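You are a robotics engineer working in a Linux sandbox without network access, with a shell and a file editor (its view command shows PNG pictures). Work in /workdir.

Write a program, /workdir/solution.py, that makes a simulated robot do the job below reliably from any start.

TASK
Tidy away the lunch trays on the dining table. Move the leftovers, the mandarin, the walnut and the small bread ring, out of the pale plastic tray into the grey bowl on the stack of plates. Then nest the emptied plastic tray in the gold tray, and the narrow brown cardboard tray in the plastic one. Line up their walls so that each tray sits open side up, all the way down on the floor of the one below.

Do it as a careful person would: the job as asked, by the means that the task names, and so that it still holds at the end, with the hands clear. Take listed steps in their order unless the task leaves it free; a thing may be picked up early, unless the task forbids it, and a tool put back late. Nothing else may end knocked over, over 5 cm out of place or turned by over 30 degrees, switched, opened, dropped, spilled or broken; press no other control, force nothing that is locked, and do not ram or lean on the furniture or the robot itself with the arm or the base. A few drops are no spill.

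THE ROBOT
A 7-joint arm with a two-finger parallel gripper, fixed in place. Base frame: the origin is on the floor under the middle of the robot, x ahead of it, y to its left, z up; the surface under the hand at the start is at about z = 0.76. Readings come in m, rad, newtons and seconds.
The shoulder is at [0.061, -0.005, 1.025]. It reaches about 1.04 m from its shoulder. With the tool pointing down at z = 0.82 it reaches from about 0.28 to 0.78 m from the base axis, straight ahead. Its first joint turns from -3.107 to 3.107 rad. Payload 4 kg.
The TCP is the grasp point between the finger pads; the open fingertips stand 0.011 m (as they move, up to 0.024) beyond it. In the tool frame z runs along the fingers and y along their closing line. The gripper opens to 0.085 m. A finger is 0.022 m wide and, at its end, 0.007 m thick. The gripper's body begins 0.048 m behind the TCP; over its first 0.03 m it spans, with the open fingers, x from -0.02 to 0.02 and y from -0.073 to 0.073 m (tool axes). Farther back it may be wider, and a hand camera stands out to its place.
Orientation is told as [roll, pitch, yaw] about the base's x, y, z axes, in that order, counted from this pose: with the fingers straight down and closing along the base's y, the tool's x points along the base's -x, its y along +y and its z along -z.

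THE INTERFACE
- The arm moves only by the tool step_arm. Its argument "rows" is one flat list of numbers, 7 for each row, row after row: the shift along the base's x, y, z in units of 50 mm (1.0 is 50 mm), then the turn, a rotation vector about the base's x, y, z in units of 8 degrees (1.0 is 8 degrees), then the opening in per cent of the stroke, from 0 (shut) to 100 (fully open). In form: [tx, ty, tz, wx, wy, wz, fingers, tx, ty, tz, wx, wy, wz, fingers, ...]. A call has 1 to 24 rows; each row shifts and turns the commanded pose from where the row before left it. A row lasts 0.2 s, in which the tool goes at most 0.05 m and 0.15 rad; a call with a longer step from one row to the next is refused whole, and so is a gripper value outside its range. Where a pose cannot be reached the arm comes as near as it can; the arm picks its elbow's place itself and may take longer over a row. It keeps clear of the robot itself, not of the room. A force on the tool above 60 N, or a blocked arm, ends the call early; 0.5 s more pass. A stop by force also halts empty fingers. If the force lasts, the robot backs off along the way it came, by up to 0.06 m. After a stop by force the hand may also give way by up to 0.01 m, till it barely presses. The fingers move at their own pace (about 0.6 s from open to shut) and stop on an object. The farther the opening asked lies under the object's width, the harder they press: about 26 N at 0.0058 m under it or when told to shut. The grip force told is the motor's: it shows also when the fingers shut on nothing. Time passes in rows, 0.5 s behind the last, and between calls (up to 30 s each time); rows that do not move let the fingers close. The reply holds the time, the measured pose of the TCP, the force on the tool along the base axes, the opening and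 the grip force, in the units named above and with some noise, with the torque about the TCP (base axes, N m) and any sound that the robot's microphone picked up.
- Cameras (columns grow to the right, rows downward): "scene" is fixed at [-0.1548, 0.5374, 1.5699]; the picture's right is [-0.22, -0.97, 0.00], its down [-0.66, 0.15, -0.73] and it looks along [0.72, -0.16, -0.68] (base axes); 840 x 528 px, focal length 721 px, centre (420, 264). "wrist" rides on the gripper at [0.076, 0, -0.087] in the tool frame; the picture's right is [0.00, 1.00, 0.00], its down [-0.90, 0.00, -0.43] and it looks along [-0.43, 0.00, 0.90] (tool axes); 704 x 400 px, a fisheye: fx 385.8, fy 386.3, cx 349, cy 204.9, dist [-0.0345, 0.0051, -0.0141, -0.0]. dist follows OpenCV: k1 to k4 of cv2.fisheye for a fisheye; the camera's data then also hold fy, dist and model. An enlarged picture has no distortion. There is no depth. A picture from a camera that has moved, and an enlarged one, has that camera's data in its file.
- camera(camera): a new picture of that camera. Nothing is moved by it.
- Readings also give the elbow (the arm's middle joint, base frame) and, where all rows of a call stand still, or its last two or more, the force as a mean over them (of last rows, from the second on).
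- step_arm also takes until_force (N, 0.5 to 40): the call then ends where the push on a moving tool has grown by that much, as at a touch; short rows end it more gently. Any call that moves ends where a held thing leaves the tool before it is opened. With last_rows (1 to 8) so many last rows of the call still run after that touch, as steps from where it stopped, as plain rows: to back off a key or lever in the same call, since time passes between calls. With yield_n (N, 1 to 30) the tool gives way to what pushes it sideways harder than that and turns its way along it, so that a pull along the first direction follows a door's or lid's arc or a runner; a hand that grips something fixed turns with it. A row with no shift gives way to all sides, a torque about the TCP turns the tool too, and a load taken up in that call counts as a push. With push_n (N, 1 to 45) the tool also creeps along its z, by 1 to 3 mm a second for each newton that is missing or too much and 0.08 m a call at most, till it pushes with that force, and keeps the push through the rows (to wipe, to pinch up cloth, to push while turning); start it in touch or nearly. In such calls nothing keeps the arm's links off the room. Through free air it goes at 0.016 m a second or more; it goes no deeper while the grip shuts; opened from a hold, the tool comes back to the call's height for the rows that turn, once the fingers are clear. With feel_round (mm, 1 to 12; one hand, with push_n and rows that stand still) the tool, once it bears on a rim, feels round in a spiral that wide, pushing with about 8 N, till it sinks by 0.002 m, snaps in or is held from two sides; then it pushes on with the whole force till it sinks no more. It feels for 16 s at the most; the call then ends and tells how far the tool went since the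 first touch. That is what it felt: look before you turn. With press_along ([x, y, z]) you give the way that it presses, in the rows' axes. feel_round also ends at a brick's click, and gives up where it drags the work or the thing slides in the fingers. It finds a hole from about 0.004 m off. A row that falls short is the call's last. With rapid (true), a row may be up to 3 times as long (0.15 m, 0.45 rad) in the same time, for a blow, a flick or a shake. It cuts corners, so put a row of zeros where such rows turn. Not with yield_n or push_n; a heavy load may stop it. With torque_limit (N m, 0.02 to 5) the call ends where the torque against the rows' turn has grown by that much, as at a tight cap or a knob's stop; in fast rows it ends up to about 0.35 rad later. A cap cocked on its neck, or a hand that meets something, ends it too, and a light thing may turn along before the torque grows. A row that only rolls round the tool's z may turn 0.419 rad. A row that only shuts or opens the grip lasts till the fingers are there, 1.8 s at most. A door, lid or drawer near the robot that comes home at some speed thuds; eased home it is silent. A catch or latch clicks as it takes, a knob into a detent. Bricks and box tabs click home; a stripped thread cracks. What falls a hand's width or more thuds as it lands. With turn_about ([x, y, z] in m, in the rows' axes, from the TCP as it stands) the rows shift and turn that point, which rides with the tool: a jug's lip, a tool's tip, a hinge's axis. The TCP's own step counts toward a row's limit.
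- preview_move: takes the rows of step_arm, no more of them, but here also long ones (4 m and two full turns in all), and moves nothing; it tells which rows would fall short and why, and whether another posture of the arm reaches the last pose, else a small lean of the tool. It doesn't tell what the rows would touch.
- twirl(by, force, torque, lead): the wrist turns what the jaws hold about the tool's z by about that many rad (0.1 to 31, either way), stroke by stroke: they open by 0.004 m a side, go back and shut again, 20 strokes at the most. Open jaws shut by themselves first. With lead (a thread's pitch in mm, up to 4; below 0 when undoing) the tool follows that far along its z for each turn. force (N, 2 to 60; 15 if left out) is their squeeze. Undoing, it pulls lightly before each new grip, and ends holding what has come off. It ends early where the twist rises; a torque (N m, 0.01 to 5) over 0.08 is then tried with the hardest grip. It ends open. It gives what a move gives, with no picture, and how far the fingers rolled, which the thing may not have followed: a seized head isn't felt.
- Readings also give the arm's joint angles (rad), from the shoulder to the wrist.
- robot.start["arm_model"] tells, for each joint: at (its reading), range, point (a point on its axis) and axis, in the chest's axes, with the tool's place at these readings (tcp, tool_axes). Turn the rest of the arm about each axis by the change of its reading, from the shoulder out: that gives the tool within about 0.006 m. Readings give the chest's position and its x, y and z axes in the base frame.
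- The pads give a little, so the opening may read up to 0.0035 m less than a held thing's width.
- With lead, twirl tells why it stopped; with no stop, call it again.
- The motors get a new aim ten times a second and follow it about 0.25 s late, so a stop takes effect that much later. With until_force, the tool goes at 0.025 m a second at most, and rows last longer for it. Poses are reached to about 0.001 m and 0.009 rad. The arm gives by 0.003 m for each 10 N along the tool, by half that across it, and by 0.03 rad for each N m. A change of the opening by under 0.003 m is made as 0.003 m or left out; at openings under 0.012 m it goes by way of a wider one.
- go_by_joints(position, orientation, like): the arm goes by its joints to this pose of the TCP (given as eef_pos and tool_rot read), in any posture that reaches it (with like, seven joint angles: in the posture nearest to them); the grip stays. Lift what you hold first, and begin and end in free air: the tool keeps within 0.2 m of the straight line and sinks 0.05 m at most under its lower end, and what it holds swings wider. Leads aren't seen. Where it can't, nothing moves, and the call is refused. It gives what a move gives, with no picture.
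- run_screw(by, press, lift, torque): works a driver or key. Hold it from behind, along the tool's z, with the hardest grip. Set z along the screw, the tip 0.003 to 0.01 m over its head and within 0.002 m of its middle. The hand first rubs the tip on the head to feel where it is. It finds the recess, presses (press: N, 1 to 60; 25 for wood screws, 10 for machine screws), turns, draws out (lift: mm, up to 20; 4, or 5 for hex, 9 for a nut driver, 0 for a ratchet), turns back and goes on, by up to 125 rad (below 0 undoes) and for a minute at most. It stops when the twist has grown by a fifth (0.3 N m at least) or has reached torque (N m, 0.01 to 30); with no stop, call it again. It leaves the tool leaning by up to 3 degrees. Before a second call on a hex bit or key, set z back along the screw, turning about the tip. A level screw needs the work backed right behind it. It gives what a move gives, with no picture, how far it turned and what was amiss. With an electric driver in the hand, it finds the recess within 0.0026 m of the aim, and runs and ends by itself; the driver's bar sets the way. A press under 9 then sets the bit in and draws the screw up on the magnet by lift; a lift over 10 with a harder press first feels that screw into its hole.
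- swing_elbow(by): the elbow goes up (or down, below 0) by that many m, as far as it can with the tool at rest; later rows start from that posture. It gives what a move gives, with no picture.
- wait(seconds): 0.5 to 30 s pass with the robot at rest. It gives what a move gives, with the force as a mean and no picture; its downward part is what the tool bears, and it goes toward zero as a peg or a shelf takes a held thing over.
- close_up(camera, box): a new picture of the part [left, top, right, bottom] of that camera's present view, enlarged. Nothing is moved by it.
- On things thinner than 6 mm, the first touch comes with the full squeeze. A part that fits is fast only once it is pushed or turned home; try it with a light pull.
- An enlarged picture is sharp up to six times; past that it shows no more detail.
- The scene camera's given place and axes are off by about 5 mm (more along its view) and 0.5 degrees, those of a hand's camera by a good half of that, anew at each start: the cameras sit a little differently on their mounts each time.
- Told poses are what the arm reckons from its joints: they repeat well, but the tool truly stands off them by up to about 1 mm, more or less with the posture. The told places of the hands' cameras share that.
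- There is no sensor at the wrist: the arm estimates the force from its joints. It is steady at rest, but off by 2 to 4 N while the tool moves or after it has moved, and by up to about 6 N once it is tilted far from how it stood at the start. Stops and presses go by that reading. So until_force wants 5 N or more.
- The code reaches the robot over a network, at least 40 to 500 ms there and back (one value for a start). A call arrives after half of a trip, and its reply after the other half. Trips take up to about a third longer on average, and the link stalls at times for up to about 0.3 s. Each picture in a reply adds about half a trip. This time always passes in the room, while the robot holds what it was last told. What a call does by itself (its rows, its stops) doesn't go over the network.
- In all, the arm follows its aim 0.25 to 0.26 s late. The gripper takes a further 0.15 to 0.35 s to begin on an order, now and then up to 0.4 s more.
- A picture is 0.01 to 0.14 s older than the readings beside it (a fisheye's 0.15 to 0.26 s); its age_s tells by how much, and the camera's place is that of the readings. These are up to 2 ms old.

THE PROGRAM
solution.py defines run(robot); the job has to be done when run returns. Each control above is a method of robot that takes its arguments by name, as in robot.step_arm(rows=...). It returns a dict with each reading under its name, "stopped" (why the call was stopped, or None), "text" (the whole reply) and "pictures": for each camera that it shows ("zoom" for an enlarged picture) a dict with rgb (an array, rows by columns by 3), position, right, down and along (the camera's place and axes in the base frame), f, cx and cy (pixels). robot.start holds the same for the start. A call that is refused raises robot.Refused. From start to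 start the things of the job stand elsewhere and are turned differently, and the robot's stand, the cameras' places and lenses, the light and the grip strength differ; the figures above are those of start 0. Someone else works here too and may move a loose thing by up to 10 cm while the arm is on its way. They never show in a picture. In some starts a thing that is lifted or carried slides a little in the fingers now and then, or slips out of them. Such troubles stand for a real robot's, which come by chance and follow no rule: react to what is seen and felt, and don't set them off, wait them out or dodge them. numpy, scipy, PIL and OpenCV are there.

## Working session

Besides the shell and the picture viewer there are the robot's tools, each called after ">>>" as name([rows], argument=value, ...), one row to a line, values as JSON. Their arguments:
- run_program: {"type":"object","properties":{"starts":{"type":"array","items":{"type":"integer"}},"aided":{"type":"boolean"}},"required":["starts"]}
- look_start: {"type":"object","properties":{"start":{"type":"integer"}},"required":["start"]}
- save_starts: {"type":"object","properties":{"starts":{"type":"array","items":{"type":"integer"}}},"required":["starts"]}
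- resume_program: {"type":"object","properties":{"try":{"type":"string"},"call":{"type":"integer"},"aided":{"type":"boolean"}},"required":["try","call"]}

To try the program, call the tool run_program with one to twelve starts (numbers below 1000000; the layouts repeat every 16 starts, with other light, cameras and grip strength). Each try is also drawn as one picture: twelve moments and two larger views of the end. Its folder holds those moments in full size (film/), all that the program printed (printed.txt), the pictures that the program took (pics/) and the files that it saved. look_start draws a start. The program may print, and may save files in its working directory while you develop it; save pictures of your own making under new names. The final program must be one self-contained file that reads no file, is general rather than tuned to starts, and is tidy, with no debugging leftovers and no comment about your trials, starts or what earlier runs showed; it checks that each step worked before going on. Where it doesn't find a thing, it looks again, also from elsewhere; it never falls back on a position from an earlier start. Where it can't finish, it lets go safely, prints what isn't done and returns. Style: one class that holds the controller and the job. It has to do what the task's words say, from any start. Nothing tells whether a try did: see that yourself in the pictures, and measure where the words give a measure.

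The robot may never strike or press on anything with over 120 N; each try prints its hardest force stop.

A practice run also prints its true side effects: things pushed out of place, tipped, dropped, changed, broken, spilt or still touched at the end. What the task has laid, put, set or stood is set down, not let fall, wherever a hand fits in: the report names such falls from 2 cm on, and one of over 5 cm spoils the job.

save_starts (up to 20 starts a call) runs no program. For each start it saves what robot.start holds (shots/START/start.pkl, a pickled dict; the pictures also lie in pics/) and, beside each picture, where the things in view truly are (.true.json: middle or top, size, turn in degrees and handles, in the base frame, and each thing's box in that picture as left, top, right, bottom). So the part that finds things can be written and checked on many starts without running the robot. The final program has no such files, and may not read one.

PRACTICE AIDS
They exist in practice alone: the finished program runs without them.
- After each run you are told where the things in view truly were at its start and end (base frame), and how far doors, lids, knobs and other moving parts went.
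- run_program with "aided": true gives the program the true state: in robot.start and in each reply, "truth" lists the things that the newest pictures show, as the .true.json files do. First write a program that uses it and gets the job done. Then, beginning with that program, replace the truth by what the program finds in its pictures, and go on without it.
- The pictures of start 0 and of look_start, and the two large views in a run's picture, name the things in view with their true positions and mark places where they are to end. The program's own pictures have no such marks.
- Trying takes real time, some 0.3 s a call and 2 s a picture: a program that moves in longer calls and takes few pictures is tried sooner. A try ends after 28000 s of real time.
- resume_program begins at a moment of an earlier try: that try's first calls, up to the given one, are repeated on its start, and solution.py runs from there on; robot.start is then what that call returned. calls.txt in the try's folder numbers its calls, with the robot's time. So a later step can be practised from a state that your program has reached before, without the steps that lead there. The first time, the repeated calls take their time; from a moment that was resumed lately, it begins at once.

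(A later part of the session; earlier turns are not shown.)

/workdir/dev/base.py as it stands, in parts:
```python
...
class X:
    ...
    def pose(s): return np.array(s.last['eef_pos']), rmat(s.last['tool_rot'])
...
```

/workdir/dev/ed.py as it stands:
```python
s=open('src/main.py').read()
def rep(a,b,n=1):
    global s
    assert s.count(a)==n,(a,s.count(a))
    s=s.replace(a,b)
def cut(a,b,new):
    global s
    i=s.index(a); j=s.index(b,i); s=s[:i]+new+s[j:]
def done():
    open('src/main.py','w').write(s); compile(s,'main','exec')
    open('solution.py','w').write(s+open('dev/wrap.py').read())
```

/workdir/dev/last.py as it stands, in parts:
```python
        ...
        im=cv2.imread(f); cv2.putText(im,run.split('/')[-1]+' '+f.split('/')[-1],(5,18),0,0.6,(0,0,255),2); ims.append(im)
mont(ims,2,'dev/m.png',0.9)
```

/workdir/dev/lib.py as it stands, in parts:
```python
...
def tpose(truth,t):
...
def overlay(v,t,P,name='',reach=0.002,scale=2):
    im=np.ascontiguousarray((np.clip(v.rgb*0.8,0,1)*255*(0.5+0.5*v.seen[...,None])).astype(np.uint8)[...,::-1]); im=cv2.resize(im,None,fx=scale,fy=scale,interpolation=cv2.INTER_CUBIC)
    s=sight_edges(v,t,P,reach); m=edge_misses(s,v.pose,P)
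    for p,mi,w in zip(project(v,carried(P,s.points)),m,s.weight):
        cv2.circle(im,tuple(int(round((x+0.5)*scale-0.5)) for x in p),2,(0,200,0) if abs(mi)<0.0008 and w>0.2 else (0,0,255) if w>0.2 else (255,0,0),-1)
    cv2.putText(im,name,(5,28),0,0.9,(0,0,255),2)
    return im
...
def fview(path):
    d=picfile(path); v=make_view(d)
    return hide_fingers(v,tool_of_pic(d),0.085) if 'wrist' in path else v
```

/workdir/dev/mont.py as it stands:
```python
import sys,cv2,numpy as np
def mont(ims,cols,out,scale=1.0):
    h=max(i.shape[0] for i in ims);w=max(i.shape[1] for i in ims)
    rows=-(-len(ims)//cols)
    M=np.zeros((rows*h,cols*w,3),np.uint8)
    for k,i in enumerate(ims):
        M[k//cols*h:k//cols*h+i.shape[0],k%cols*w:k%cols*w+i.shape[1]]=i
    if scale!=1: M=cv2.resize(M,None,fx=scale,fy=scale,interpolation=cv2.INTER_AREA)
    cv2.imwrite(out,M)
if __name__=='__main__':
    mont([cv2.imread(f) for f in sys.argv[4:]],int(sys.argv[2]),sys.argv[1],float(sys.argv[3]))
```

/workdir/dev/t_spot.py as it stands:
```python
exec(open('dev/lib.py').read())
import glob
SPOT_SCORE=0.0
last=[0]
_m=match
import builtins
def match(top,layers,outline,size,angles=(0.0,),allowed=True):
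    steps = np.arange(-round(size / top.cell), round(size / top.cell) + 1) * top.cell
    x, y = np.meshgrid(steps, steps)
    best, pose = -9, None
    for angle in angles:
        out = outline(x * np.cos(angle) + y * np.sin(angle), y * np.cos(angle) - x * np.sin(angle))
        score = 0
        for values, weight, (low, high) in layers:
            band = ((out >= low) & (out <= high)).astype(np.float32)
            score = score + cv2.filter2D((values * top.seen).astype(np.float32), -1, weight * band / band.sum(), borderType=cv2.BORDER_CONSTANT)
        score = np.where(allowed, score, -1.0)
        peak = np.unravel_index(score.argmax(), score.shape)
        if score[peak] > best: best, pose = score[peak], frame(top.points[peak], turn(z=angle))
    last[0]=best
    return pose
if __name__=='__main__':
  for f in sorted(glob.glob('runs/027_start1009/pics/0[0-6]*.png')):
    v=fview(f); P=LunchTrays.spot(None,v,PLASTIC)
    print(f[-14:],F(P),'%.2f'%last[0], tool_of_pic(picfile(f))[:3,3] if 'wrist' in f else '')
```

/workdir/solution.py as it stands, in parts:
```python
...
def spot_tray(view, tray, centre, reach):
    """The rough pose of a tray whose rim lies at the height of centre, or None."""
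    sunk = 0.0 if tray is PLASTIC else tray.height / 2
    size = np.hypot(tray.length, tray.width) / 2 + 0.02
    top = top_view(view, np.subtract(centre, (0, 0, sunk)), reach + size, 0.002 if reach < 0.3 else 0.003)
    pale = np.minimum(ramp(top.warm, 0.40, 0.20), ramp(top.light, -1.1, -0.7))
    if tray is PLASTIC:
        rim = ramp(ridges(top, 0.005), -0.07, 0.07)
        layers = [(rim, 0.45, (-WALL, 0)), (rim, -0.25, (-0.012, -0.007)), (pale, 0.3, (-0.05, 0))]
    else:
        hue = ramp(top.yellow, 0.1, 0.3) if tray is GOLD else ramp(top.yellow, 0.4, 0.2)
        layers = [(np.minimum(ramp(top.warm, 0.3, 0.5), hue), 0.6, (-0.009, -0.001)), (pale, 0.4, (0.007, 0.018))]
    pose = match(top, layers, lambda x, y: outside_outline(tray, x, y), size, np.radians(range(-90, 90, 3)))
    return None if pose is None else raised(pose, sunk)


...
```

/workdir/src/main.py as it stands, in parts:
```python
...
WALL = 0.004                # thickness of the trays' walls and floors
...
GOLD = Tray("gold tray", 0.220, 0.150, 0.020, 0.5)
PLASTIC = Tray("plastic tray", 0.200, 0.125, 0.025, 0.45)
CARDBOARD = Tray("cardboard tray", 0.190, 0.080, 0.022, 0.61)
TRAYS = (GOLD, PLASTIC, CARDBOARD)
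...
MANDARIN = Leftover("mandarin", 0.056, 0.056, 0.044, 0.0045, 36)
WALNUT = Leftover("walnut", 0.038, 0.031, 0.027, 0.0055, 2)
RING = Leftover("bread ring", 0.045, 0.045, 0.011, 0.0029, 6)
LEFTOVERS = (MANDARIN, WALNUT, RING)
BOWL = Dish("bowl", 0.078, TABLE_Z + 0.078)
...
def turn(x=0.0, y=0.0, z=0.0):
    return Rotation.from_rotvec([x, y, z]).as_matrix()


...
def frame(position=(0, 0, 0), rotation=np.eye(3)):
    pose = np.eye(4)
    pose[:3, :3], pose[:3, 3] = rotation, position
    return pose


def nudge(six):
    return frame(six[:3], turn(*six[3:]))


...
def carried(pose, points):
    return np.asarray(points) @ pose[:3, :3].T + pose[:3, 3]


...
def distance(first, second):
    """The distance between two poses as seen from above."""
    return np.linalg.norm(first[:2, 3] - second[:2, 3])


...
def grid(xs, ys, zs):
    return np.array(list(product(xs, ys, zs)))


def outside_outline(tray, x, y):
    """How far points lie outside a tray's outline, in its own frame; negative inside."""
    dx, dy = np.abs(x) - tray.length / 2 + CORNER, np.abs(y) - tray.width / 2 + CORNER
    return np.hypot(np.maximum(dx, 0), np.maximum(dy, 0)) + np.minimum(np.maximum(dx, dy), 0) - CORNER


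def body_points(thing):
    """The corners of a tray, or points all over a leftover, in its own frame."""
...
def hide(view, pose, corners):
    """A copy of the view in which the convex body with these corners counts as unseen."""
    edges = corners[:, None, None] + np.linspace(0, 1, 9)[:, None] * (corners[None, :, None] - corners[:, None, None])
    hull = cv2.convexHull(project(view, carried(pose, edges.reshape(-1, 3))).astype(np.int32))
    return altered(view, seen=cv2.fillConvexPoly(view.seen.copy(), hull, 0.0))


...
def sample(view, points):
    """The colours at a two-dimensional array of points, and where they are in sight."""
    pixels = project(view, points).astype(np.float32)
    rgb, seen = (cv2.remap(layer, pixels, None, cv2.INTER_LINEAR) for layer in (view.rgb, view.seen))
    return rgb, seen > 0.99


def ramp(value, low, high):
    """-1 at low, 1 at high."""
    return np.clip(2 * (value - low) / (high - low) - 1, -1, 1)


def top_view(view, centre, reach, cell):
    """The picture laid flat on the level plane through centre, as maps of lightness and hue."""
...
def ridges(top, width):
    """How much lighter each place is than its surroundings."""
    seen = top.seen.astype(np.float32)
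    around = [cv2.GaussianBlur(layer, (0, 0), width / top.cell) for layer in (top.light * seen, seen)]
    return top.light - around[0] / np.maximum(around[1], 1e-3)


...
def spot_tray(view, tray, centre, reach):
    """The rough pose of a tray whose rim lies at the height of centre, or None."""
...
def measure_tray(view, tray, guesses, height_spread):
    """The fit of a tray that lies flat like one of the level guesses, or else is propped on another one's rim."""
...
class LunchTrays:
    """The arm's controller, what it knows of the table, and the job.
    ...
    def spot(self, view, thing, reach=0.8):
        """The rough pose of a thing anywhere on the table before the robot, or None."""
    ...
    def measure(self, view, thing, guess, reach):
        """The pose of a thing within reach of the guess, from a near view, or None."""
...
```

```bash
cd /workdir && cat > dev/t_scene.py <<'EOF'
__name__='x'
exec(open('dev/t_spot.py').read())
import os
def truth_of(s):
    T=[]
    for c in ('scene','wrist'):
        d=json.load(open(f'shots/{s}/pics/000_{c}.true.json')); T+= d if isinstance(d,list) else d['things']
    return T
S=sorted(os.listdir('shots'),key=int)
EOF
head -c 400 shots/200/pics/000_scene.true.json; echo; cat > dev/t_scene1.py <<'EOF'
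exec(open('dev/t_scene.py').read())
for s in S:
    v=fview(f'shots/{s}/pics/000_scene.png'); T=truth_of(s); line=f'{s:5}'
    for t in (*TRAYS,BOWL):
        P=LunchTrays.spot(None,v,t); Q=tpose(T,t)
        d=np.nan if Q is None else distance(P,Q)*1e3
        line+=f' | {last[0]:.2f} {d:4.0f}{"!" if d>35 else " "}'
    print(line,flush=True)
EOF
time python3 dev/t_scene1.py
```

```text
{"time_s": 0.0, "things": [{"name": "mandarin", "centre": [0.545, 0.476, 0.785], "size": [0.056, 0.056, 0.044], "yaw": -135.0, "tilt": 5, "foot_top_z": [0.76, 0.81], "box": [469, 276, 493, 300]}, {"name": "laid bowl", "top": [0.337, 0.678, 0.778], "size": [0.069, 0.069], "yaw": -135.0}, {"name": "walnut", "centre": [0.597, 0.358, 0.777], "size": [0.038, 0.031, 0.029], "yaw": -135.0, "tilt": 17, "f
0     | 0.92   12  | 0.70    6  | 0.59   18  | 0.66   22 
1     | 0.86    6  | 0.67    9  | 0.48    1  | 0.69    9 
2     | 0.98   18  | 0.57   15  | 0.61   12  | 0.77   27 
3     | 0.85    4  | 0.54   10  | 0.71    7  | 0.82    9 
4     | 0.74   11  | 0.65    8  | 0.62   17  | 0.61   20 
5     | 0.85    4  | 0.63    3  | 0.93    3  | 0.50   11 
6     | 0.76   10  | 0.62    8  | 0.68    4  | 0.83    7 
7     | 0.83   13  | 0.69   14  | 0.61   13  | 0.72   13 
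8     | 0.81   14  | 0.63    2  | 0.90    7  | 0.70   20 
9     | 0.85   18  | 0.67   18  | 0.56   17  | 0.62   18 
10    | 0.61    9  | 0.60    4  | 0.52    9  | 0.67   13 
11    | 0.80    5  | 0.62    5  | 0.93    4  | 0.62   13 
12    | 0.77   13  | 0.70   12  | 0.77    6  | 0.70    8 
13    | 0.58   18  | 0.58   14  | 0.77    4  | 0.65    4 
14    | 0.81    7  | 0.72    8  | 0.90    6  | 0.51   16 
15    | 0.88   14  | 0.65   11  | 0.82   15  | 0.92   24 
200   | 0.69    6  | 0.70    7  | 0.90    2  | 0.81   20 
201   | 0.60   10  | 0.76    6  | 0.71   16  | 0.71   15 
202   | 0.93   19  | 0.55  642! | 0.98   16  | 0.88   14 
203   | 0.93    8  | 0.70    4  | 0.54    9  | 0.75    9 
204   | 0.86    3  | 0.73    7  | 0.72    3  | 0.70    9 
205   | 0.86   10  | 0.77    8  | 0.97    7  | 0.69   22 
206   | 0.76   17  | 0.57   12  | 0.51   23  | 0.73   21 
207   | 0.92    8  | 0.77   12  | 0.68    7  | 0.74    3 
208   | 0.95    2  | 0.64    4  | 0.58    7  | 0.65   12 
209   | 0.86    7  | 0.75    4  | 0.67   11  | 0.74   15 
210   | 0.84   13  | 0.77    9  | 0.70   19  | 0.71   18 
211   | 0.75   10  | 0.68   12  | 0.68   21  | 0.73   22 
212   | 0.83    8  | 0.75    4  | 0.49   10  | 0.72   18 
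213   | 0.82    8  | 0.75    4  | 0.88    6  | 0.71   13 
214   | 0.92    6  | 0.63    4  | 0.92    7  | 0.60   13 
215   | 0.90   12  | 0.69    9  | 0.90    8  | 0.97   18 
216   | 0.64    4  | 0.63    8  | 0.58   11  | 0.63    9 
217   | 0.88    6  | 0.72    6  | 0.74    5  | 0.72    9 
218   | 0.78    8  | 0.65   10  | 0.66    3  | 0.67   11 
219   | 0.92    7  | 0.70    9  | 0.95   10  | 0.99   18 
220   | 0.68    3  | 0.72    6  | 0.98    5  | 0.79   13 
221   | 0.82    1  | 0.66    3  | 0.99    4  | 0.69   13 
222   | 0.82   22  | 0.63   17  | 0.88   17  | 0.98   25 
223   | 0.84    4  | 0.66    2  | 0.92    2  | 0.83   15 
224   | 0.84   20  | 0.74   22  | 0.58   12  | 0.66    8 
225   | 0.92   13  | 0.74   10  | 0.51   16  | 0.74   17 
226   | 0.80    9  | 0.62    7  | 0.64    7  | 0.41   24 
227   | 0.69   31  | 0.68   23  | 0.42   20  | 0.56   19 
228   | 0.93    4  | 0.59   11  | 0.77    4  | 0.69    4 
229   | 0.91    6  | 0.66    6  | 0.62   11  | 0.68   18 
230   | 0.90   10  | 0.73    4  | 0.70   16  | 0.75   16 
231   | 0.77   22  | 0.66   15  | 0.54   15  | 0.69   15 
232   | 0.97   20  | 0.72   18  | 0.82   23  | 0.74   15 
233   | 0.61   17  | 0.71   17  | 0.51    9  | 0.72   11 
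234   | 0.86    7  | 0.59    5  | 0.95    1  | 0.93   11 
235   | 0.70   12  | 0.74   13  | 0.97   11  | 0.95    7 
236   | 0.92    5  | 0.66    7  | 0.78    6  | 0.69    9 
237   | 0.81    7  | 0.66  778! | 0.96   11  | 0.48    8 
238   | 0.71    1  | 0.72    6  | 0.51    6  | 0.61   16 
239   | 0.66    1  | 0.72    5  | 0.99    5  | 0.89   15 
240   | 0.93   10  | 0.55   11  | 0.97    6  | 0.83    7 
241   | 0.68   14  | 0.61   18  | 0.77    9  | 0.67    3 
242   | 0.92   16  | 0.75    4  | 0.72   16  | 0.71   21 
243   | 0.86    7  | 0.64    9  | 0.95    8  | 0.40   18 
244   | 0.61    7  | 0.72    6  | 0.86    8  | 0.57   13 
245   | 0.73   18  | 0.76    9  | 0.60   15  | 0.75   23 
246   | 0.86   10  | 0.73    9  | 0.96    9  | 0.60   11 
247   | 0.90    1  | 0.64    6  | 0.87    3  | 0.66   15 
248   | 0.87    8  | 0.66    8  | 0.70   11  | 0.50   18 
249   | 0.73    5  | 0.78   11  | 0.58    4  | 0.71    4 
250   | 0.84    2  | 0.64    4  | 0.58    8  | 0.61   20 
251   | 0.73    7  | 0.73    8  | 0.39    4  | 0.71   11 
252   | 0.79   11  | 0.61   10  | 0.91    9  | 0.77   10 
253   | 0.66    4  | 0.71   13  | 0.67    4  | 0.84    4 
254   | 0.85   26  | 0.54  632! | 0.81   19  | 0.73   22 
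255   | 0.81    9  | 0.61    4  | 0.53    3  | 0.67   14 
256   | 0.79    6  | 0.63    9  | 0.88    8  | 0.81   15 
257   | 0.96    8  | 0.72    4  | 0.65   10  | 0.73   14 
258   | 0.63   21  | 0.61   17  | 0.93   17  | 0.81   26 
1009  | 0.84   11  | 0.55  357! | 0.78   14  | 0.82   13 
real	7m6.069s
user	7m6.336s
sys	0m0.488s
```

```bash
cd /workdir && cat > dev/t_scene2.py <<'EOF'
exec(open('dev/t_scene.py').read())
ims=[]
for s in sys.argv[1:]:
    v=fview(f'shots/{s}/pics/000_scene.png'); T=truth_of(s)
    top=top_view(v,np.array([0.5,0.1,0.785]),0.84,0.003)
    rgb,_=sample(v,top.points)
    im=np.ascontiguousarray((np.clip(rgb*0.8,0,1)*255).astype(np.uint8)[...,::-1])
    P=LunchTrays.spot(None,v,PLASTIC); Q=tpose(T,PLASTIC)
    for pose,col in((P,(0,0,255)),):
        c=carried(pose,np.array([[-.1,-.0625,0],[.1,-.0625,0],[.1,.0625,0],[-.1,.0625,0]]))
        cv2.polylines(im,[((c[:,:2]-top.points[0,0,:2])/0.003).astype(np.int32)],True,col,1)
    cv2.putText(im,s,(5,24),0,0.9,(0,0,255),2)
    ims.append(im[::-1].copy())
    r=((ramp(ridges(top,0.005),-0.07,0.07)+1)*127).astype(np.uint8); ims.append(cv2.cvtColor(r[::-1].copy(),cv2.COLOR_GRAY2BGR))
mont(ims,4,'dev/m.png',0.8)
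EOF
python3 dev/t_scene2.py 202 237 254 1009
```

```text
(no output)
```

View /workdir/dev/m.png

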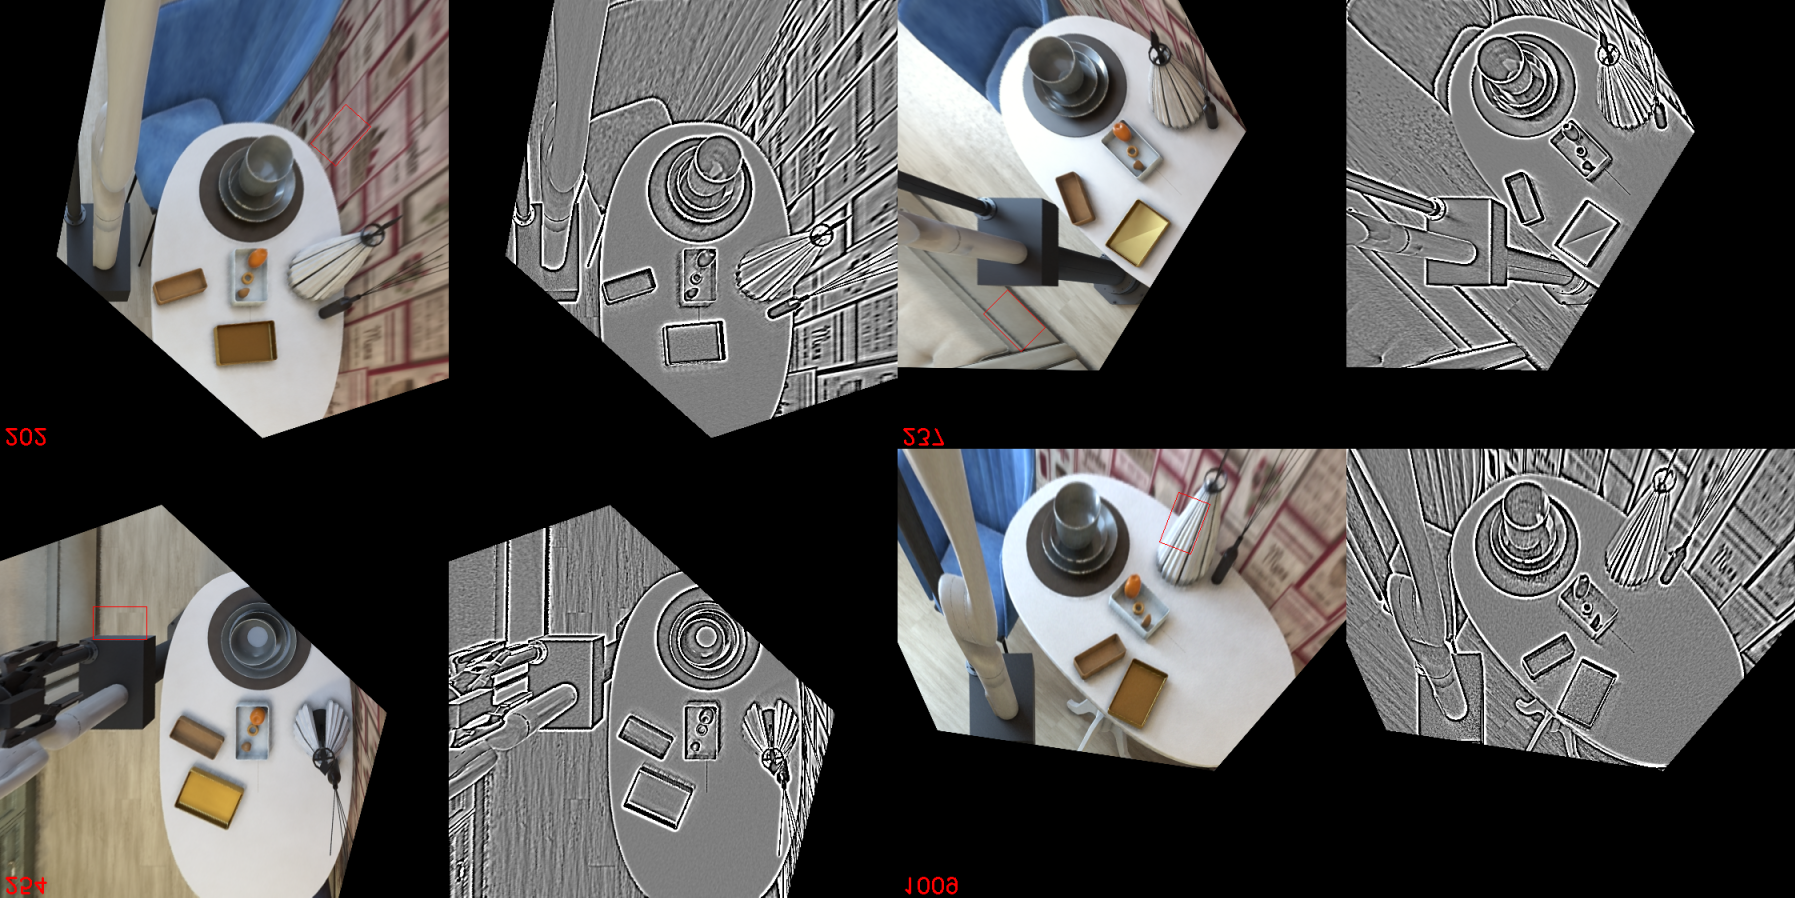

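```bash
cd /workdir && cat > dev/t_feat.py <<'EOF'
exec(open('dev/t_scene.py').read())
import glob
def maps(top):
    pale = np.minimum(ramp(top.warm, 0.40, 0.20), ramp(top.light, -1.1, -0.7))
    r=ridges(top,0.005)
    rough=cv2.GaussianBlur(np.abs(r),(0,0),0.004/top.cell)
    return dict(rim=ramp(r,-0.07,0.07),pale=pale,warm=top.warm,red=top.red,light=top.light,rough=rough)
def cands(v,Q):
    top=top_view(v,np.array([0.5,0.1,0.785]),0.84,0.003); M=maps(top); size=0.165
    steps=np.arange(-round(size/top.cell),round(size/top.cell)+1)*top.cell; x,y=np.meshgrid(steps,steps)
    best=np.full(top.seen.shape,-9.0); ang=np.zeros_like(best)
    for a in np.radians(range(-90,90,3)):
        out=outside_outline(PLASTIC,x*np.cos(a)+y*np.sin(a),y*np.cos(a)-x*np.sin(a)); sc=0
        for val,w,(lo,hi) in [(M['rim'],.45,(-WALL,0)),(M['rim'],-.25,(-.012,-.007)),(M['pale'],.3,(-.05,0))]:
            b=((out>=lo)&(out<=hi)).astype(np.float32); sc=sc+cv2.filter2D((val*top.seen).astype(np.float32),-1,w*b/b.sum(),borderType=cv2.BORDER_CONSTANT)
        ang[sc>best]=a; best=np.maximum(best,sc)
    res=[]; d=np.linalg.norm(top.points[...,:2]-Q[:2,3],axis=-1)
    picks=[(np.unravel_index(np.where(d<0.03,best,-9).argmax(),d.shape),1)]
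    b2=np.where(d>0.06,best,-9)
    for _ in range(12):
        p=np.unravel_index(b2.argmax(),d.shape); picks.append((p,0)); b2[np.linalg.norm(top.points-top.points[p],axis=-1)<0.06]=-9
    n=len(steps)//2
    for p,lab in picks:
        a=ang[p]; patch={k:np.pad(m,n)[p[0]:p[0]+2*n+1,p[1]:p[1]+2*n+1].astype(np.float16) for k,m in {**M,'seen':top.seen}.items()}
        res.append(dict(lab=lab,score=best[p],pos=top.points[p],a=a,patch=patch))
    return res
if __name__=='x' and len(sys.argv)>1:
    k=int(sys.argv[1]); out={}
    for s in S[k::2]:
        out[s]=cands(fview(f'shots/{s}/pics/000_scene.png'),tpose(truth_of(s),PLASTIC))
    pickle.dump(out,open(f'/tmp/cands{k}.pkl','wb'))
EOF
(OMP_NUM_THREADS=1 python3 dev/t_feat.py 0 & OMP_NUM_THREADS=1 python3 dev/t_feat.py 1; wait) ; cat > dev/t_feat2.py <<'EOF'
exec(open('dev/lib.py').read())
C={**pickle.load(open('/tmp/cands0.pkl','rb')),**pickle.load(open('/tmp/cands1.pkl','rb'))}
steps=np.arange(-55,56)*0.003; x,y=np.meshgrid(steps,steps)
rows=[];lab=[];who=[]
for s,cs in C.items():
    for c in cs:
        a=c['a']; u,w=x*np.cos(a)+y*np.sin(a),y*np.cos(a)-x*np.sin(a); out=outside_outline(PLASTIC,u,w)
        P={k:v.astype(np.float32) for k,v in c['patch'].items()}
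        band=lambda m,lo,hi,extra=True:(m*P['seen'])[(out>=lo)&(out<=hi)&extra].mean()
        med=lambda m,lo,hi:np.median(m[(out>=lo)&(out<=hi)])
        ends=np.abs(u)-0.1>np.abs(w)-0.0625
        sides=[ends&(u>0),ends&(u<0),~ends&(w>0),~ends&(w<0)]
        rows.append(dict(score=c['score'],rim=band(P['rim'],-WALL,0),inner=band(P['rim'],-.012,-.007),outer=band(P['rim'],.002,.007),
            win=med(P['warm'],-.03,0),wout=med(P['warm'],.015,.035),rin=med(P['red'],-.03,0),rout=med(P['red'],.015,.035),lin=med(P['light'],-.03,-.005),lout=med(P['light'],.015,.035),rough=med(P['rough'],.015,.035),
            minside=min(band(P['rim'],-WALL,0,e)-band(P['rim'],-.012,-.007,e) for e in sides)))
        rows[-1]['dw']=rows[-1]['win']-rows[-1]['wout']; rows[-1]['dl']=rows[-1]['lin']-rows[-1]['lout']
        lab.append(c['lab']); who.append(s)
lab=np.array(lab)
np.set_printoptions(precision=3)
for k in rows[0]:
    v=np.array([r[k] for r in rows]); print(f'{k:8} true',np.percentile(v[lab==1],[0,5,50,95,100]),' false',np.percentile(v[lab==0],[0,5,25,50,75,95,100]))
EOF
python3 dev/t_feat2.py
```

```text
score    true [0.426 0.546 0.666 0.762 0.776]  false [0.421 0.44  0.463 0.482 0.504 0.544 0.662]
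rim      true [0.438 0.631 0.804 0.96  0.994]  false [0.16  0.244 0.303 0.347 0.408 0.534 0.671]
inner    true [-0.752 -0.66  -0.535 -0.35  -0.274]  false [-0.605 -0.357 -0.288 -0.231 -0.116  0.064  0.161]
outer    true [-0.42  -0.352 -0.079  0.154  0.39 ]  false [-0.411 -0.216 -0.086  0.048  0.112  0.249  0.496]
win      true [-0.129 -0.079 -0.05  -0.014  0.004]  false [-0.749 -0.103 -0.022  0.027  0.095  0.177  0.257]
wout     true [-0.108 -0.048 -0.014  0.01   0.028]  false [-0.639 -0.059 -0.007  0.027  0.09   0.177  0.333]
rin      true [-0.063 -0.05  -0.034 -0.014 -0.007]  false [-0.382 -0.058 -0.012  0.002  0.023  0.071  0.183]
rout     true [-0.04  -0.019 -0.005  0.005  0.011]  false [-0.327 -0.027 -0.005  0.005  0.022  0.073  0.164]
lin      true [-0.554 -0.462 -0.313 -0.227 -0.179]  false [-0.732 -0.544 -0.356 -0.176 -0.018  0.098  0.24 ]
lout     true [-0.164 -0.119 -0.029  0.04   0.054]  false [-1.057 -0.58  -0.378 -0.238 -0.075  0.017  0.162]
rough    true [0.005 0.005 0.008 0.012 0.027]  false [0.002 0.005 0.008 0.013 0.027 0.058 0.109]
minside  true [-0.23  -0.039  0.64   1.132  1.289]  false [-0.422 -0.09  -0.038 -0.004  0.026  0.083  0.274]
dw       true [-0.064 -0.059 -0.037  0.002  0.013]  false [-0.688 -0.148 -0.019 -0.002  0.013  0.071  0.778]
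dl       true [-0.452 -0.408 -0.285 -0.212 -0.174]  false [-0.645 -0.203 -0.041  0.015  0.125  0.392  1.156]
```

```bash
cd /workdir && python3 - <<'EOF'
exec(open('dev/ed.py').read())
rep('''        rim = ramp(ridges(top, 0.005), -0.07, 0.07)
        layers = [(rim, 0.45, (-WALL, 0)), (rim, -0.25, (-0.012, -0.007)), (pale, 0.3, (-0.05, 0))]
''','''        rim, shade = ramp(ridges(top, 0.005), -0.07, 0.07), ramp(top.light, -0.05, -0.25)
        layers = [(rim, 0.45, (-WALL, 0)), (rim, -0.2, (-0.012, -0.007)),
                  (np.minimum(shade, pale), 0.22, (-0.02, -0.005)), (np.minimum(-shade, pale), 0.22, (0.018, 0.03))]
''')
rep("size = np.hypot(tray.length, tray.width) / 2 + 0.02\n","size = np.hypot(tray.length, tray.width) / 2 + 0.03\n")
done()
EOF
cp src/main_v3.py /tmp/v3.py; cp runs/027_start1015/solution.py solution.py
cat > dev/t_plast.py <<'EOF'
exec(open('dev/t_scene.py').read())
import glob
def match(top,layers,outline,size,angles=(0.0,),allowed=True):
    steps = np.arange(-round(size / top.cell), round(size / top.cell) + 1) * top.cell
    x, y = np.meshgrid(steps, steps); best=np.full(top.seen.shape,-9.0)
    for angle in angles:
        out = outline(x * np.cos(angle) + y * np.sin(angle), y * np.cos(angle) - x * np.sin(angle)); score = 0
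        for values, weight, (low, high) in layers:
            band = ((out >= low) & (out <= high)).astype(np.float32)
            score = score + cv2.filter2D((values * top.seen).astype(np.float32), -1, weight * band / band.sum(), borderType=cv2.BORDER_CONSTANT)
        best=np.maximum(best,score)
    last[:]=[best,top]
    return None
def tf(v,Q,t=PLASTIC):
    LunchTrays.spot(None,v,t); best,top=last; d=np.linalg.norm(top.points[...,:2]-Q[:2,3],axis=-1)
    f=np.where(d>0.05,best,-9); p=np.unravel_index(f.argmax(),d.shape)
    return best[d<0.03].max(),f.max(),top.points[p][:2],top.seen[d<0.08].mean()
if len(sys.argv)>1:
  k=int(sys.argv[1]); cam=sys.argv[2]
  for s in S[k::2]:
    r=tf(fview(f'shots/{s}/pics/000_{cam}.png'),tpose(truth_of(s),PLASTIC)); print(s,'%.2f %.2f'%r[:2],'%.2f %.2f'%tuple(r[2]),'%.2f'%r[3],flush=True)
EOF
(OMP_NUM_THREADS=1 python3 dev/t_plast.py 0 scene >/tmp/a0 & OMP_NUM_THREADS=1 python3 dev/t_plast.py 1 scene >/tmp/a1; wait); echo "lowest true"; cat /tmp/a0 /tmp/a1 | sort -k2 -n | head -6; echo "highest false"; cat /tmp/a0 /tmp/a1 | sort -k3 -n -r | head -8; ls runs/*/log.pkl | wc -l
```

```text
lowest true
1009 0.33 0.45 0.43 0.15 1.00
202 0.34 0.34 0.34 -0.14 1.00
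240 0.41 0.37 0.13 0.32 1.00
11 0.47 0.36 0.04 0.78 1.00
222 0.49 0.43 0.40 -0.16 1.00
3 0.49 0.31 0.51 -0.16 1.00
highest false
254 0.53 0.55 0.40 -0.13 1.00
247 0.59 0.53 0.36 0.22 1.00
227 0.61 0.52 0.53 0.43 1.00
224 0.64 0.52 0.57 0.42 1.00
14 0.67 0.51 0.60 -0.16 1.00
244 0.65 0.49 0.57 0.35 1.00
204 0.71 0.49 0.57 0.41 1.00
243 0.58 0.48 0.58 0.35 1.00
32
```

```bash
cd /workdir && (OMP_NUM_THREADS=1 python3 dev/t_plast.py 0 wrist >/tmp/b0 & OMP_NUM_THREADS=1 python3 dev/t_plast.py 1 wrist >/tmp/b1; wait); echo "in view, lowest true"; cat /tmp/b0 /tmp/b1 | awk '$6>0.9' | sort -k2 -n | awk '{printf "%s:%s/%s ",$1,$2,$3}'; echo; echo "highest false"; cat /tmp/b0 /tmp/b1 | sort -k3 -n -r | head -8
```

```text
in view, lowest true
232:0.30/0.28 203:0.34/0.41 222:0.34/0.27 224:0.37/0.29 251:0.39/0.26 253:0.40/0.33 206:0.43/0.28 234:0.44/0.26 249:0.44/0.40 1009:0.45/0.29 13:0.45/0.31 2:0.45/0.29 200:0.45/0.27 245:0.45/0.31 5:0.45/0.28 8:0.45/0.29 208:0.46/0.37 12:0.47/0.34 233:0.47/0.46 256:0.48/0.27 229:0.50/0.38 246:0.50/0.33 11:0.51/0.27 255:0.51/0.36 220:0.52/0.33 210:0.53/0.35 212:0.54/0.38 207:0.55/0.34 216:0.55/0.41 211:0.56/0.41 240:0.56/0.29 254:0.56/0.36 209:0.57/0.35 15:0.58/0.40 3:0.58/0.26 219:0.59/0.28 247:0.59/0.36 244:0.60/0.35 4:0.61/0.34 205:0.62/0.32 223:0.62/0.31 237:0.62/0.31 0:0.63/0.34 213:0.63/0.34 14:0.64/0.44 235:0.65/0.30 221:0.66/0.32 218:0.69/0.44 9:0.70/0.38 215:0.71/0.36 217:0.71/0.34 228:0.74/0.32 201:0.75/0.34 
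highest false
233 0.47 0.46 0.41 0.21 1.00
218 0.69 0.44 0.60 -0.18 1.00
14 0.64 0.44 0.83 -0.13 1.00
216 0.55 0.41 0.76 0.57 1.00
214 0.53 0.41 0.42 0.44 0.82
211 0.56 0.41 0.70 0.54 1.00
203 0.34 0.41 0.71 0.55 1.00
10 0.45 0.41 0.41 0.49 0.86
```

```bash
cd /workdir && cp runs/027_start1015/solution.py src/main.py && cp src/main.py src/main_v4.py && cat > dev/t_mand.py <<'EOF'
exec(open('dev/t_scene.py').read())
SPOT_SCORE=0.35; match=_m
k=int(sys.argv[1])
class B(LunchTrays):
    def __init__(s): s.places={}; s.calibrated=False
rng=np.random.default_rng(k)
for s in S[k::2]:
    T=truth_of(s); v=fview(f'shots/{s}/pics/000_scene.png'); w=fview(f'shots/{s}/pics/000_wrist.png'); b=B()
    t0=time.time(); M=b.spot(v,MANDARIN); Q=tpose(T,MANDARIN)
    line=f'{s:5} mand {"None" if M is None else "%4.0f"%(distance(M,Q)*1e3)} {time.time()-t0:.1f}s'
    for t in (PLASTIC,GOLD,CARDBOARD,BOWL):
        Q=tpose(T,t); pts=body_points(t) if t in TRAYS else np.array([[.08,0,0],[-.08,0,0],[0,.08,0],[0,-.08,0]])
        if not sample(w,carried(Q,pts)[None])[1].all(): line+=' |    -   '; continue
        g=(M if M is not None else tpose(T,MANDARIN)) if t is PLASTIC else Q@nudge([*rng.normal(0,0.012,2),0,0,0,rng.normal(0,0.03)])
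        P=b.measure(w,t,g,0.14)
        line+=' | '+('  NONE ' if P is None else '%4.0f mm'%(distance(P,Q)*1e3))
    nap=[o for o in T if o['name']=='napkin stand']
    if nap and sample(w,np.array([[[*nap[0]['centre'][:2],0.785]]]))[1].all():
        g=frame((*nap[0]['centre'][:2],0.785),turn(z=rng.uniform(0,3))); P=b.measure(w,PLASTIC,g,0.14)
        line+=' | napkin: '+('None' if P is None else 'FALSE %.0f'%(distance(P,tpose(T,PLASTIC))*1e3))
    print(line,flush=True)
EOF
(OMP_NUM_THREADS=1 python3 dev/t_mand.py 0 >/tmp/c0 & OMP_NUM_THREADS=1 python3 dev/t_mand.py 1 >/tmp/c1; wait); cat /tmp/c0 /tmp/c1 | sort -n
```

```text
0     mand    6 0.2s |    4 mm |    -    |    -    |    -   
1     mand   11 0.2s |    -    |    3 mm |    2 mm |    -   
2     mand   15 0.1s |    3 mm |    -    |    -    |    -   
3     mand   13 0.1s |    4 mm |    -    |    4 mm |    7 mm
4     mand    8 0.1s |    3 mm |    3 mm |    -    |    -   
5     mand    5 0.1s |    -    |    -    |    -    |    -   
6     mand    7 0.1s |    5 mm |    -    |    -    |    -   
7     mand   13 0.1s |    -    |    -    |    -    |    -   
8     mand    1 0.1s |    -    |    -    |    3 mm |    3 mm
9     mand   17 0.1s |    2 mm |    -    |    -    |    -   
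10    mand    7 0.1s |    -    |    6 mm |    -    |    -   
11    mand    4 0.1s |    -    |    -    |    2 mm |    5 mm
12    mand   14 0.1s |    -    |    1 mm |    -    |    -   
13    mand   15 0.1s |   NONE  |    -    |    -    |    -   
14    mand    8 0.1s |    -    |    3 mm |    4 mm |    5 mm
15    mand   11 0.1s |    5 mm |    5 mm |    2 mm |    -   
200   mand    8 0.1s |    -    |    -    |    -    |    2 mm
201   mand    4 0.1s |    2 mm |    -    |    -    |    -   
202   mand   18 0.1s |    -    |    4 mm |    1 mm |    -   
203   mand    6 0.1s |   NONE  |    4 mm |    6 mm |    -   
204   mand    4 0.1s |    -    |    -    |    2 mm |    4 mm
205   mand   11 0.1s |    2 mm |    -    |    1 mm |    5 mm
206   mand    9 0.1s |    -    |    -    |   NONE  |    2 mm
207   mand   13 0.1s |    -    |    -    |    -    |    8 mm
208   mand    4 0.1s |    7 mm |    -    |    -    |    -   
209   mand    1 0.1s |    -    |    6 mm |    -    |    -   
210   mand    9 0.1s |    2 mm |    -    |    -    |    5 mm
211   mand   10 0.1s |    2 mm |    -    |    2 mm |    -   
212   mand    6 0.1s |    7 mm |    5 mm |    -    |    -   
213   mand    7 0.1s |    3 mm |    -    |    3 mm |    5 mm
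214   mand    8 0.1s |    -    |    -    |    -    |    -   
215   mand    7 0.1s |    4 mm |    -    |    3 mm |    5 mm
216   mand    9 0.1s |    4 mm |    -    |    -    |    -   
217   mand    7 0.1s |    4 mm |    -    |    -    |    -   
218   mand    9 0.1s |    4 mm |    -    |    -    |    3 mm
219   mand   10 0.1s |    2 mm |    -    |    -    |    5 mm
220   mand    5 0.1s |    -    |    1 mm |    -    |    -   
221   mand    4 0.1s |    -    |    -    |    1 mm |    3 mm
222   mand   17 0.1s |    5 mm |    -    |   NONE  |    -   
223   mand    5 0.1s |    -    |    -    |    1 mm |    5 mm
224   mand   22 0.1s |    -    |    -    |    -    |    -   
225   mand    9 0.1s |    -    |    -    |    -    |    -   
226   mand   13 0.1s |    2 mm |    2 mm |    -    |    -   
227   mand   26 0.1s |    -    |    -    |    -    |    -   
228   mand   13 0.1s |    1 mm |    -    |    1 mm |    1 mm
229   mand    7 0.1s |    -    |    -    |    4 mm |    -   
230   mand    3 0.1s |   NONE  |    4 mm |    2 mm |    -   
231   mand   17 0.1s |    6 mm |    -    |    6 mm |    8 mm
232   mand   17 0.1s |    -    |    -    |    -    |   NONE 
233   mand   17 0.1s |    -    |    -    |    3 mm |    2 mm
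234   mand    7 0.1s |    -    |    -    |   NONE  |    4 mm
235   mand   10 0.1s |    4 mm |    -    |    4 mm |    4 mm
236   mand    9 0.1s |    -    |    6 mm |    2 mm |    3 mm
237   mand    4 0.1s |    3 mm |    -    |    -    |    2 mm
238   mand    7 0.1s |    2 mm |    -    |    -    |    -   
239   mand    6 0.1s |    -    |    -    |    -    |    -   
240   mand    5 0.1s |    4 mm |    -    |    4 mm |    5 mm
241   mand   19 0.1s |    6 mm |    6 mm |    5 mm |    -   
242   mand    4 0.1s |    -    |    2 mm |    1 mm |    1 mm
243   mand   12 0.1s |    3 mm |    4 mm |    4 mm |    -   
244   mand    6 0.1s |    5 mm |    -    |    5 mm |    7 mm
245   mand    9 0.1s |    -    |    -    |    4 mm |    1 mm
246   mand    6 0.1s |    -    |    -    |    -    |    3 mm
247   mand   12 0.1s |    -    |    -    |    -    |    -   
248   mand   14 0.1s |    -    |    -    |    3 mm |    3 mm
249   mand   15 0.1s |    -    |    -    |    2 mm |    3 mm
250   mand    5 0.1s |    5 mm |    6 mm |    -    |    -   
251   mand   10 0.1s |    -    |    -    |    -    |    -   
252   mand    6 0.1s |    -    |    2 mm |    -    |    -   
253   mand   15 0.2s |   NONE  |    4 mm |    -    |    -   
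254   mand   10 0.1s |    -    |    -    |   NONE  |    1 mm
255   mand    4 0.1s |    -    |    -    |    -    |    -   
256   mand   12 0.1s |    -    |    -    |   NONE  |    9 mm
257   mand    3 0.1s |    1 mm |    -    |    1 mm |    3 mm
258   mand   15 0.1s |    3 mm |    -    |    -    |    -   
1009  mand   14 0.1s |    5 mm |    -    |    -    |    -   
```

```bash
cd /workdir && cat > dev/t_none.py <<'EOF'
exec(open('dev/t_scene.py').read())
SPOT_SCORE=0.35; match=_m
ims=[]
for s,t in [('13',PLASTIC),('203',PLASTIC),('230',PLASTIC),('253',PLASTIC),('206',CARDBOARD),('222',CARDBOARD),('234',CARDBOARD),('254',CARDBOARD),('256',CARDBOARD)]:
    T=truth_of(s); w=fview(f'shots/{s}/pics/000_wrist.png'); Q=tpose(T,t)
    fit=measure_tray(w,t,[Q],0.005); g=tpose(T,MANDARIN) if t is PLASTIC else Q
    sp=spot_tray(w,t,np.array([*g[:2,3],Q[2,3]]),0.14)
    print(s,t.name,'from truth',err(fit.pose,Q),fit.count,'%.2f'%fit.support,fit.sound,'spot',err(sp,Q),'dist %.2f'%np.linalg.norm(w.pose[:3,3]-Q[:3,3]))
    ims.append(overlay(w,t,fit.pose,s,0.0025,1))
mont(ims,3,'dev/m.png',0.85)
EOF
python3 dev/t_none.py
```

```text
13 plastic tray from truth ( -2.6   0.1   3.6 |  0.1 t0.0) 122 0.45 True spot (156.0 162.0   0.0 |-78.0 t0.0) dist 0.59
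203 plastic tray from truth ( -3.8   7.9   7.1 |  0.1 t0.0) 128 0.42 True spot (176.0 166.0   0.0 |-78.0 t0.0) dist 0.58
230 plastic tray from truth ( -0.9  -0.6   2.3 |  0.2 t0.0) 93 0.47 True spot ( -1.0   1.0   0.0 |  0.0 t0.0) dist 0.60
253 plastic tray from truth ( -3.5   1.4   5.7 | -0.1 t0.0) 115 0.41 True spot (160.0 168.0   0.0 |-75.0 t0.0) dist 0.58
206 cardboard tray from truth (  4.2  -2.4  -0.1 | -0.3 t0.0) 44 0.50 False spot (  6.0  -8.0   0.0 |  0.0 t0.0) dist 0.59
222 cardboard tray from truth (  0.3  -0.6  12.6 | -0.9 t13.3) 43 0.48 False spot (  2.0 -16.0   0.0 |  0.0 t0.0) dist 0.61
234 cardboard tray from truth (  0.6   2.9  -0.5 | -0.1 t0.0) 52 0.50 False spot (  2.0  -4.0   0.0 |  1.0 t0.0) dist 0.58
254 cardboard tray from truth ( -0.4  -0.3  -0.0 | -0.6 t0.0) 43 0.48 False spot (  0.0  -4.0   0.0 |  0.0 t0.0) dist 0.63
256 cardboard tray from truth (  4.0  -5.3  -1.6 | -0.3 t0.0) 49 0.55 False spot (  6.0  -6.0   0.0 |  0.0 t0.0) dist 0.47
```

View /workdir/dev/m.png

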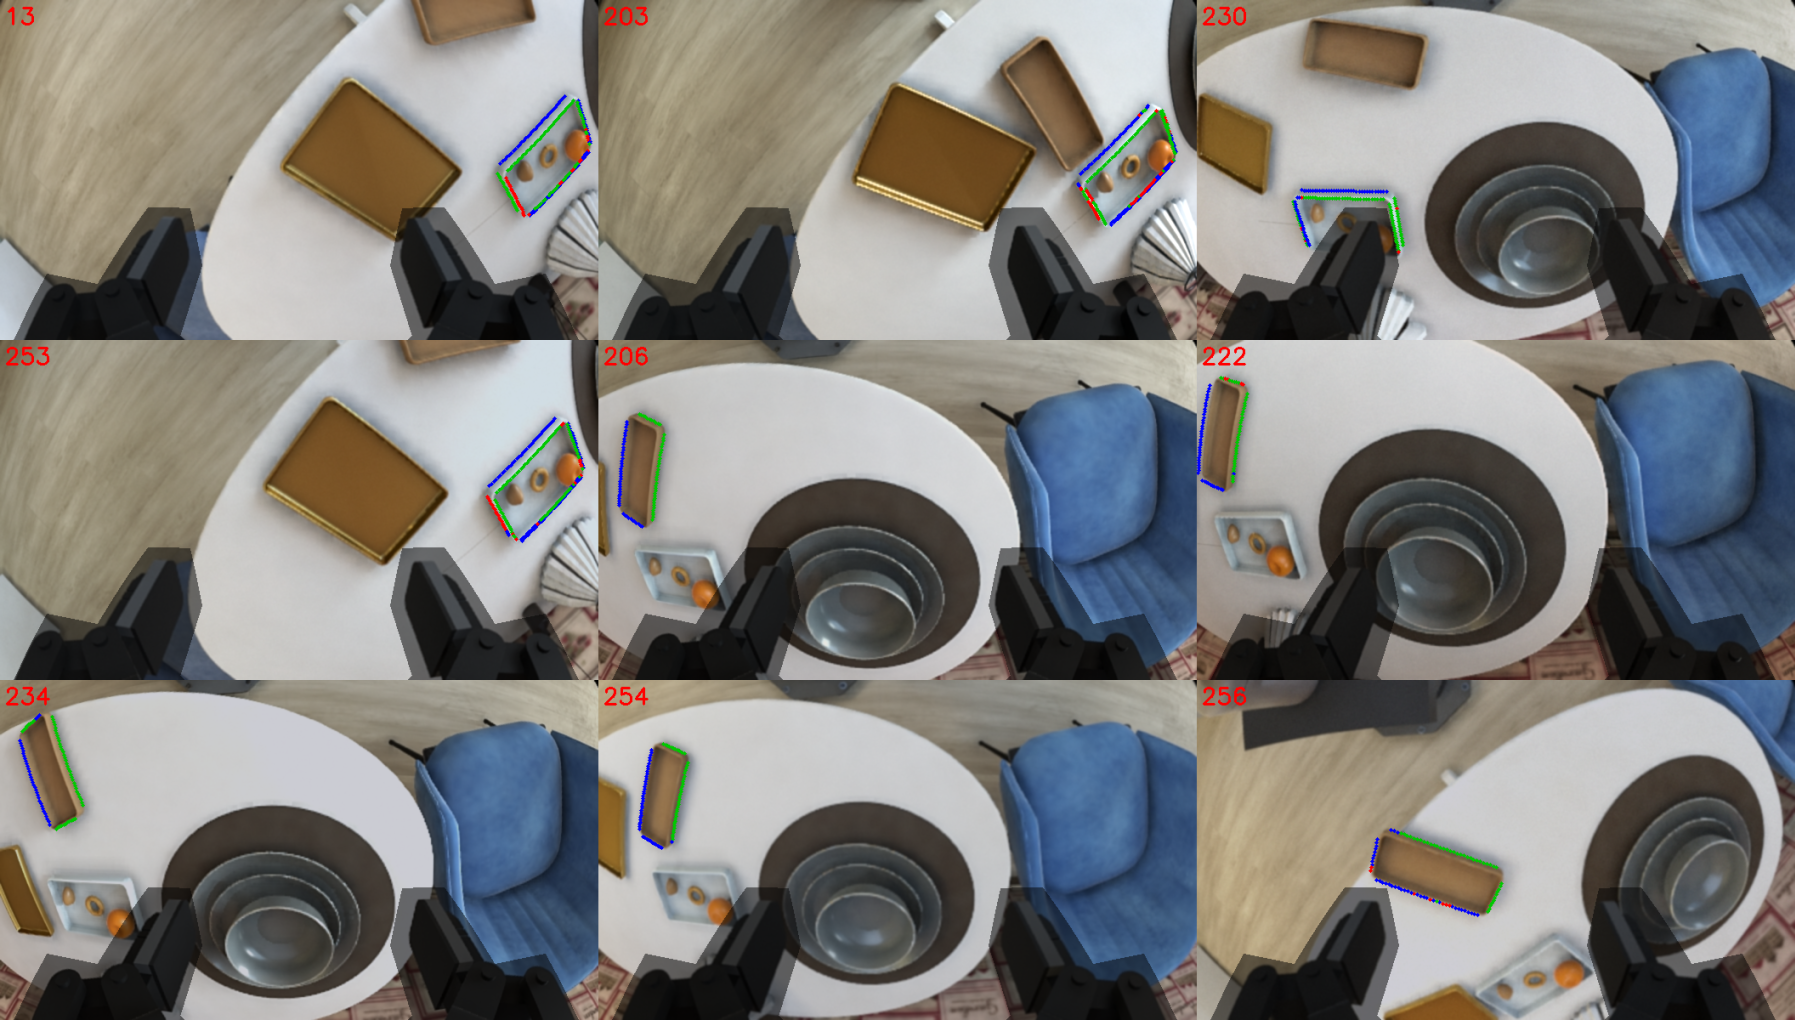

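```bash
cd /workdir && cat > dev/t_hidden.py <<'EOF'
exec(open('dev/t_scene.py').read())
k=int(sys.argv[1])
class B(LunchTrays):
    def __init__(s): s.places={}; s.calibrated=False
m2=match
for s in S[k::4]:
    T=truth_of(s); v=fview(f'shots/{s}/pics/000_scene.png'); line=f'{s:5}'
    Q={t:tpose(T,t) for t in (*TRAYS,*LEFTOVERS,BOWL)}
    for t in (GOLD,CARDBOARD,BOWL,MANDARIN,WALNUT,RING):
        pts=body_points(t)*1.3 if t is not BOWL else grid((-.2,.2),(-.2,.2),(-.078,0))
        h=hide(v,Q[t],pts)
        match=_m; SPOT_SCORE=0.35
        P=B().spot(h,t)
        if P is None: line+=' |     -     '; continue
        near=min(Q,key=lambda o:distance(P,Q[o]))
        line+=' | '+(f'{near.name[:10]:10}' if distance(P,Q[near])<0.12 else '%5.2f %5.2f'%tuple(P[:2,3]))
    print(line,flush=True)
EOF
(OMP_NUM_THREADS=1 python3 dev/t_hidden.py 0 >/tmp/c0 & OMP_NUM_THREADS=1 python3 dev/t_hidden.py 1 >/tmp/c1; wait); cat /tmp/c0 /tmp/c1 | sort -n
```

```text
0     |     -      |     -      |     -      |     -      |     -      |     -     
1     |     -      |     -      |     -      |     -      |     -      |     -     
4     |     -      |     -      |     -      |     -      |     -      |     -     
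5     |     -      |     -      |     -      |     -      |     -      |     -     
8     |     -      |  0.27 -0.58 |     -      |     -      |     -      |     -     
9     |     -      |     -      |  1.27  0.01 |     -      |     -      |     -     
12    |     -      |     -      |     -      |     -      |     -      |     -     
13    |     -      |     -      |     -      |     -      |     -      |     -     
200   |     -      |     -      |     -      |     -      |     -      |     -     
201   |     -      |     -      |     -      |     -      |     -      |     -     
204   |     -      |     -      |     -      |     -      |     -      |     -     
205   |     -      |     -      |  0.08  0.03 |     -      |     -      |     -     
208   |     -      |     -      |     -      |     -      |     -      |     -     
209   |     -      |     -      |     -      |     -      |     -      |     -     
212   |     -      |     -      |     -      |     -      |     -      |     -     
213   |     -      |     -      |     -      |     -      |     -      |     -     
216   |     -      |     -      |     -      |     -      |     -      |     -     
217   |     -      |     -      |     -      |     -      |     -      |     -     
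220   |     -      |     -      |  0.05  0.06 |     -      |     -      |     -     
221   |     -      |     -      |  0.09  0.01 |     -      |     -      |     -     
224   |     -      |     -      |  0.35 -0.72 |     -      |     -      |     -     
225   |     -      |     -      |     -      |     -      |     -      |     -     
228   |     -      |     -      |     -      |     -      |     -      |     -     
229   |     -      |     -      |     -      |     -      |     -      |     -     
232   |     -      |     -      | -0.14 -0.23 |     -      |     -      |     -     
233   |     -      |     -      |     -      |     -      |     -      |     -     
236   |     -      |     -      |     -      |     -      |     -      |     -     
237   |     -      |     -      |     -      |     -      |     -      |     -     
240   |     -      |     -      |     -      |     -      |     -      |     -     
241   |     -      |     -      |     -      |     -      |     -      |     -     
244   |     -      |     -      |  0.09  0.04 |     -      |     -      |     -     
245   |     -      |     -      |     -      |     -      |     -      |     -     
248   |     -      |     -      |     -      |     -      |     -      |     -     
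249   |     -      |     -      |     -      |     -      |     -      |     -     
252   |     -      |     -      |  0.09  0.03 |     -      |     -      |     -     
253   |     -      |     -      |     -      |     -      |     -      |     -     
256   |     -      |     -      |  0.12  0.01 |     -      |     -      |     -     
257   |     -      |     -      |     -      |     -      |     -      |     -     
```

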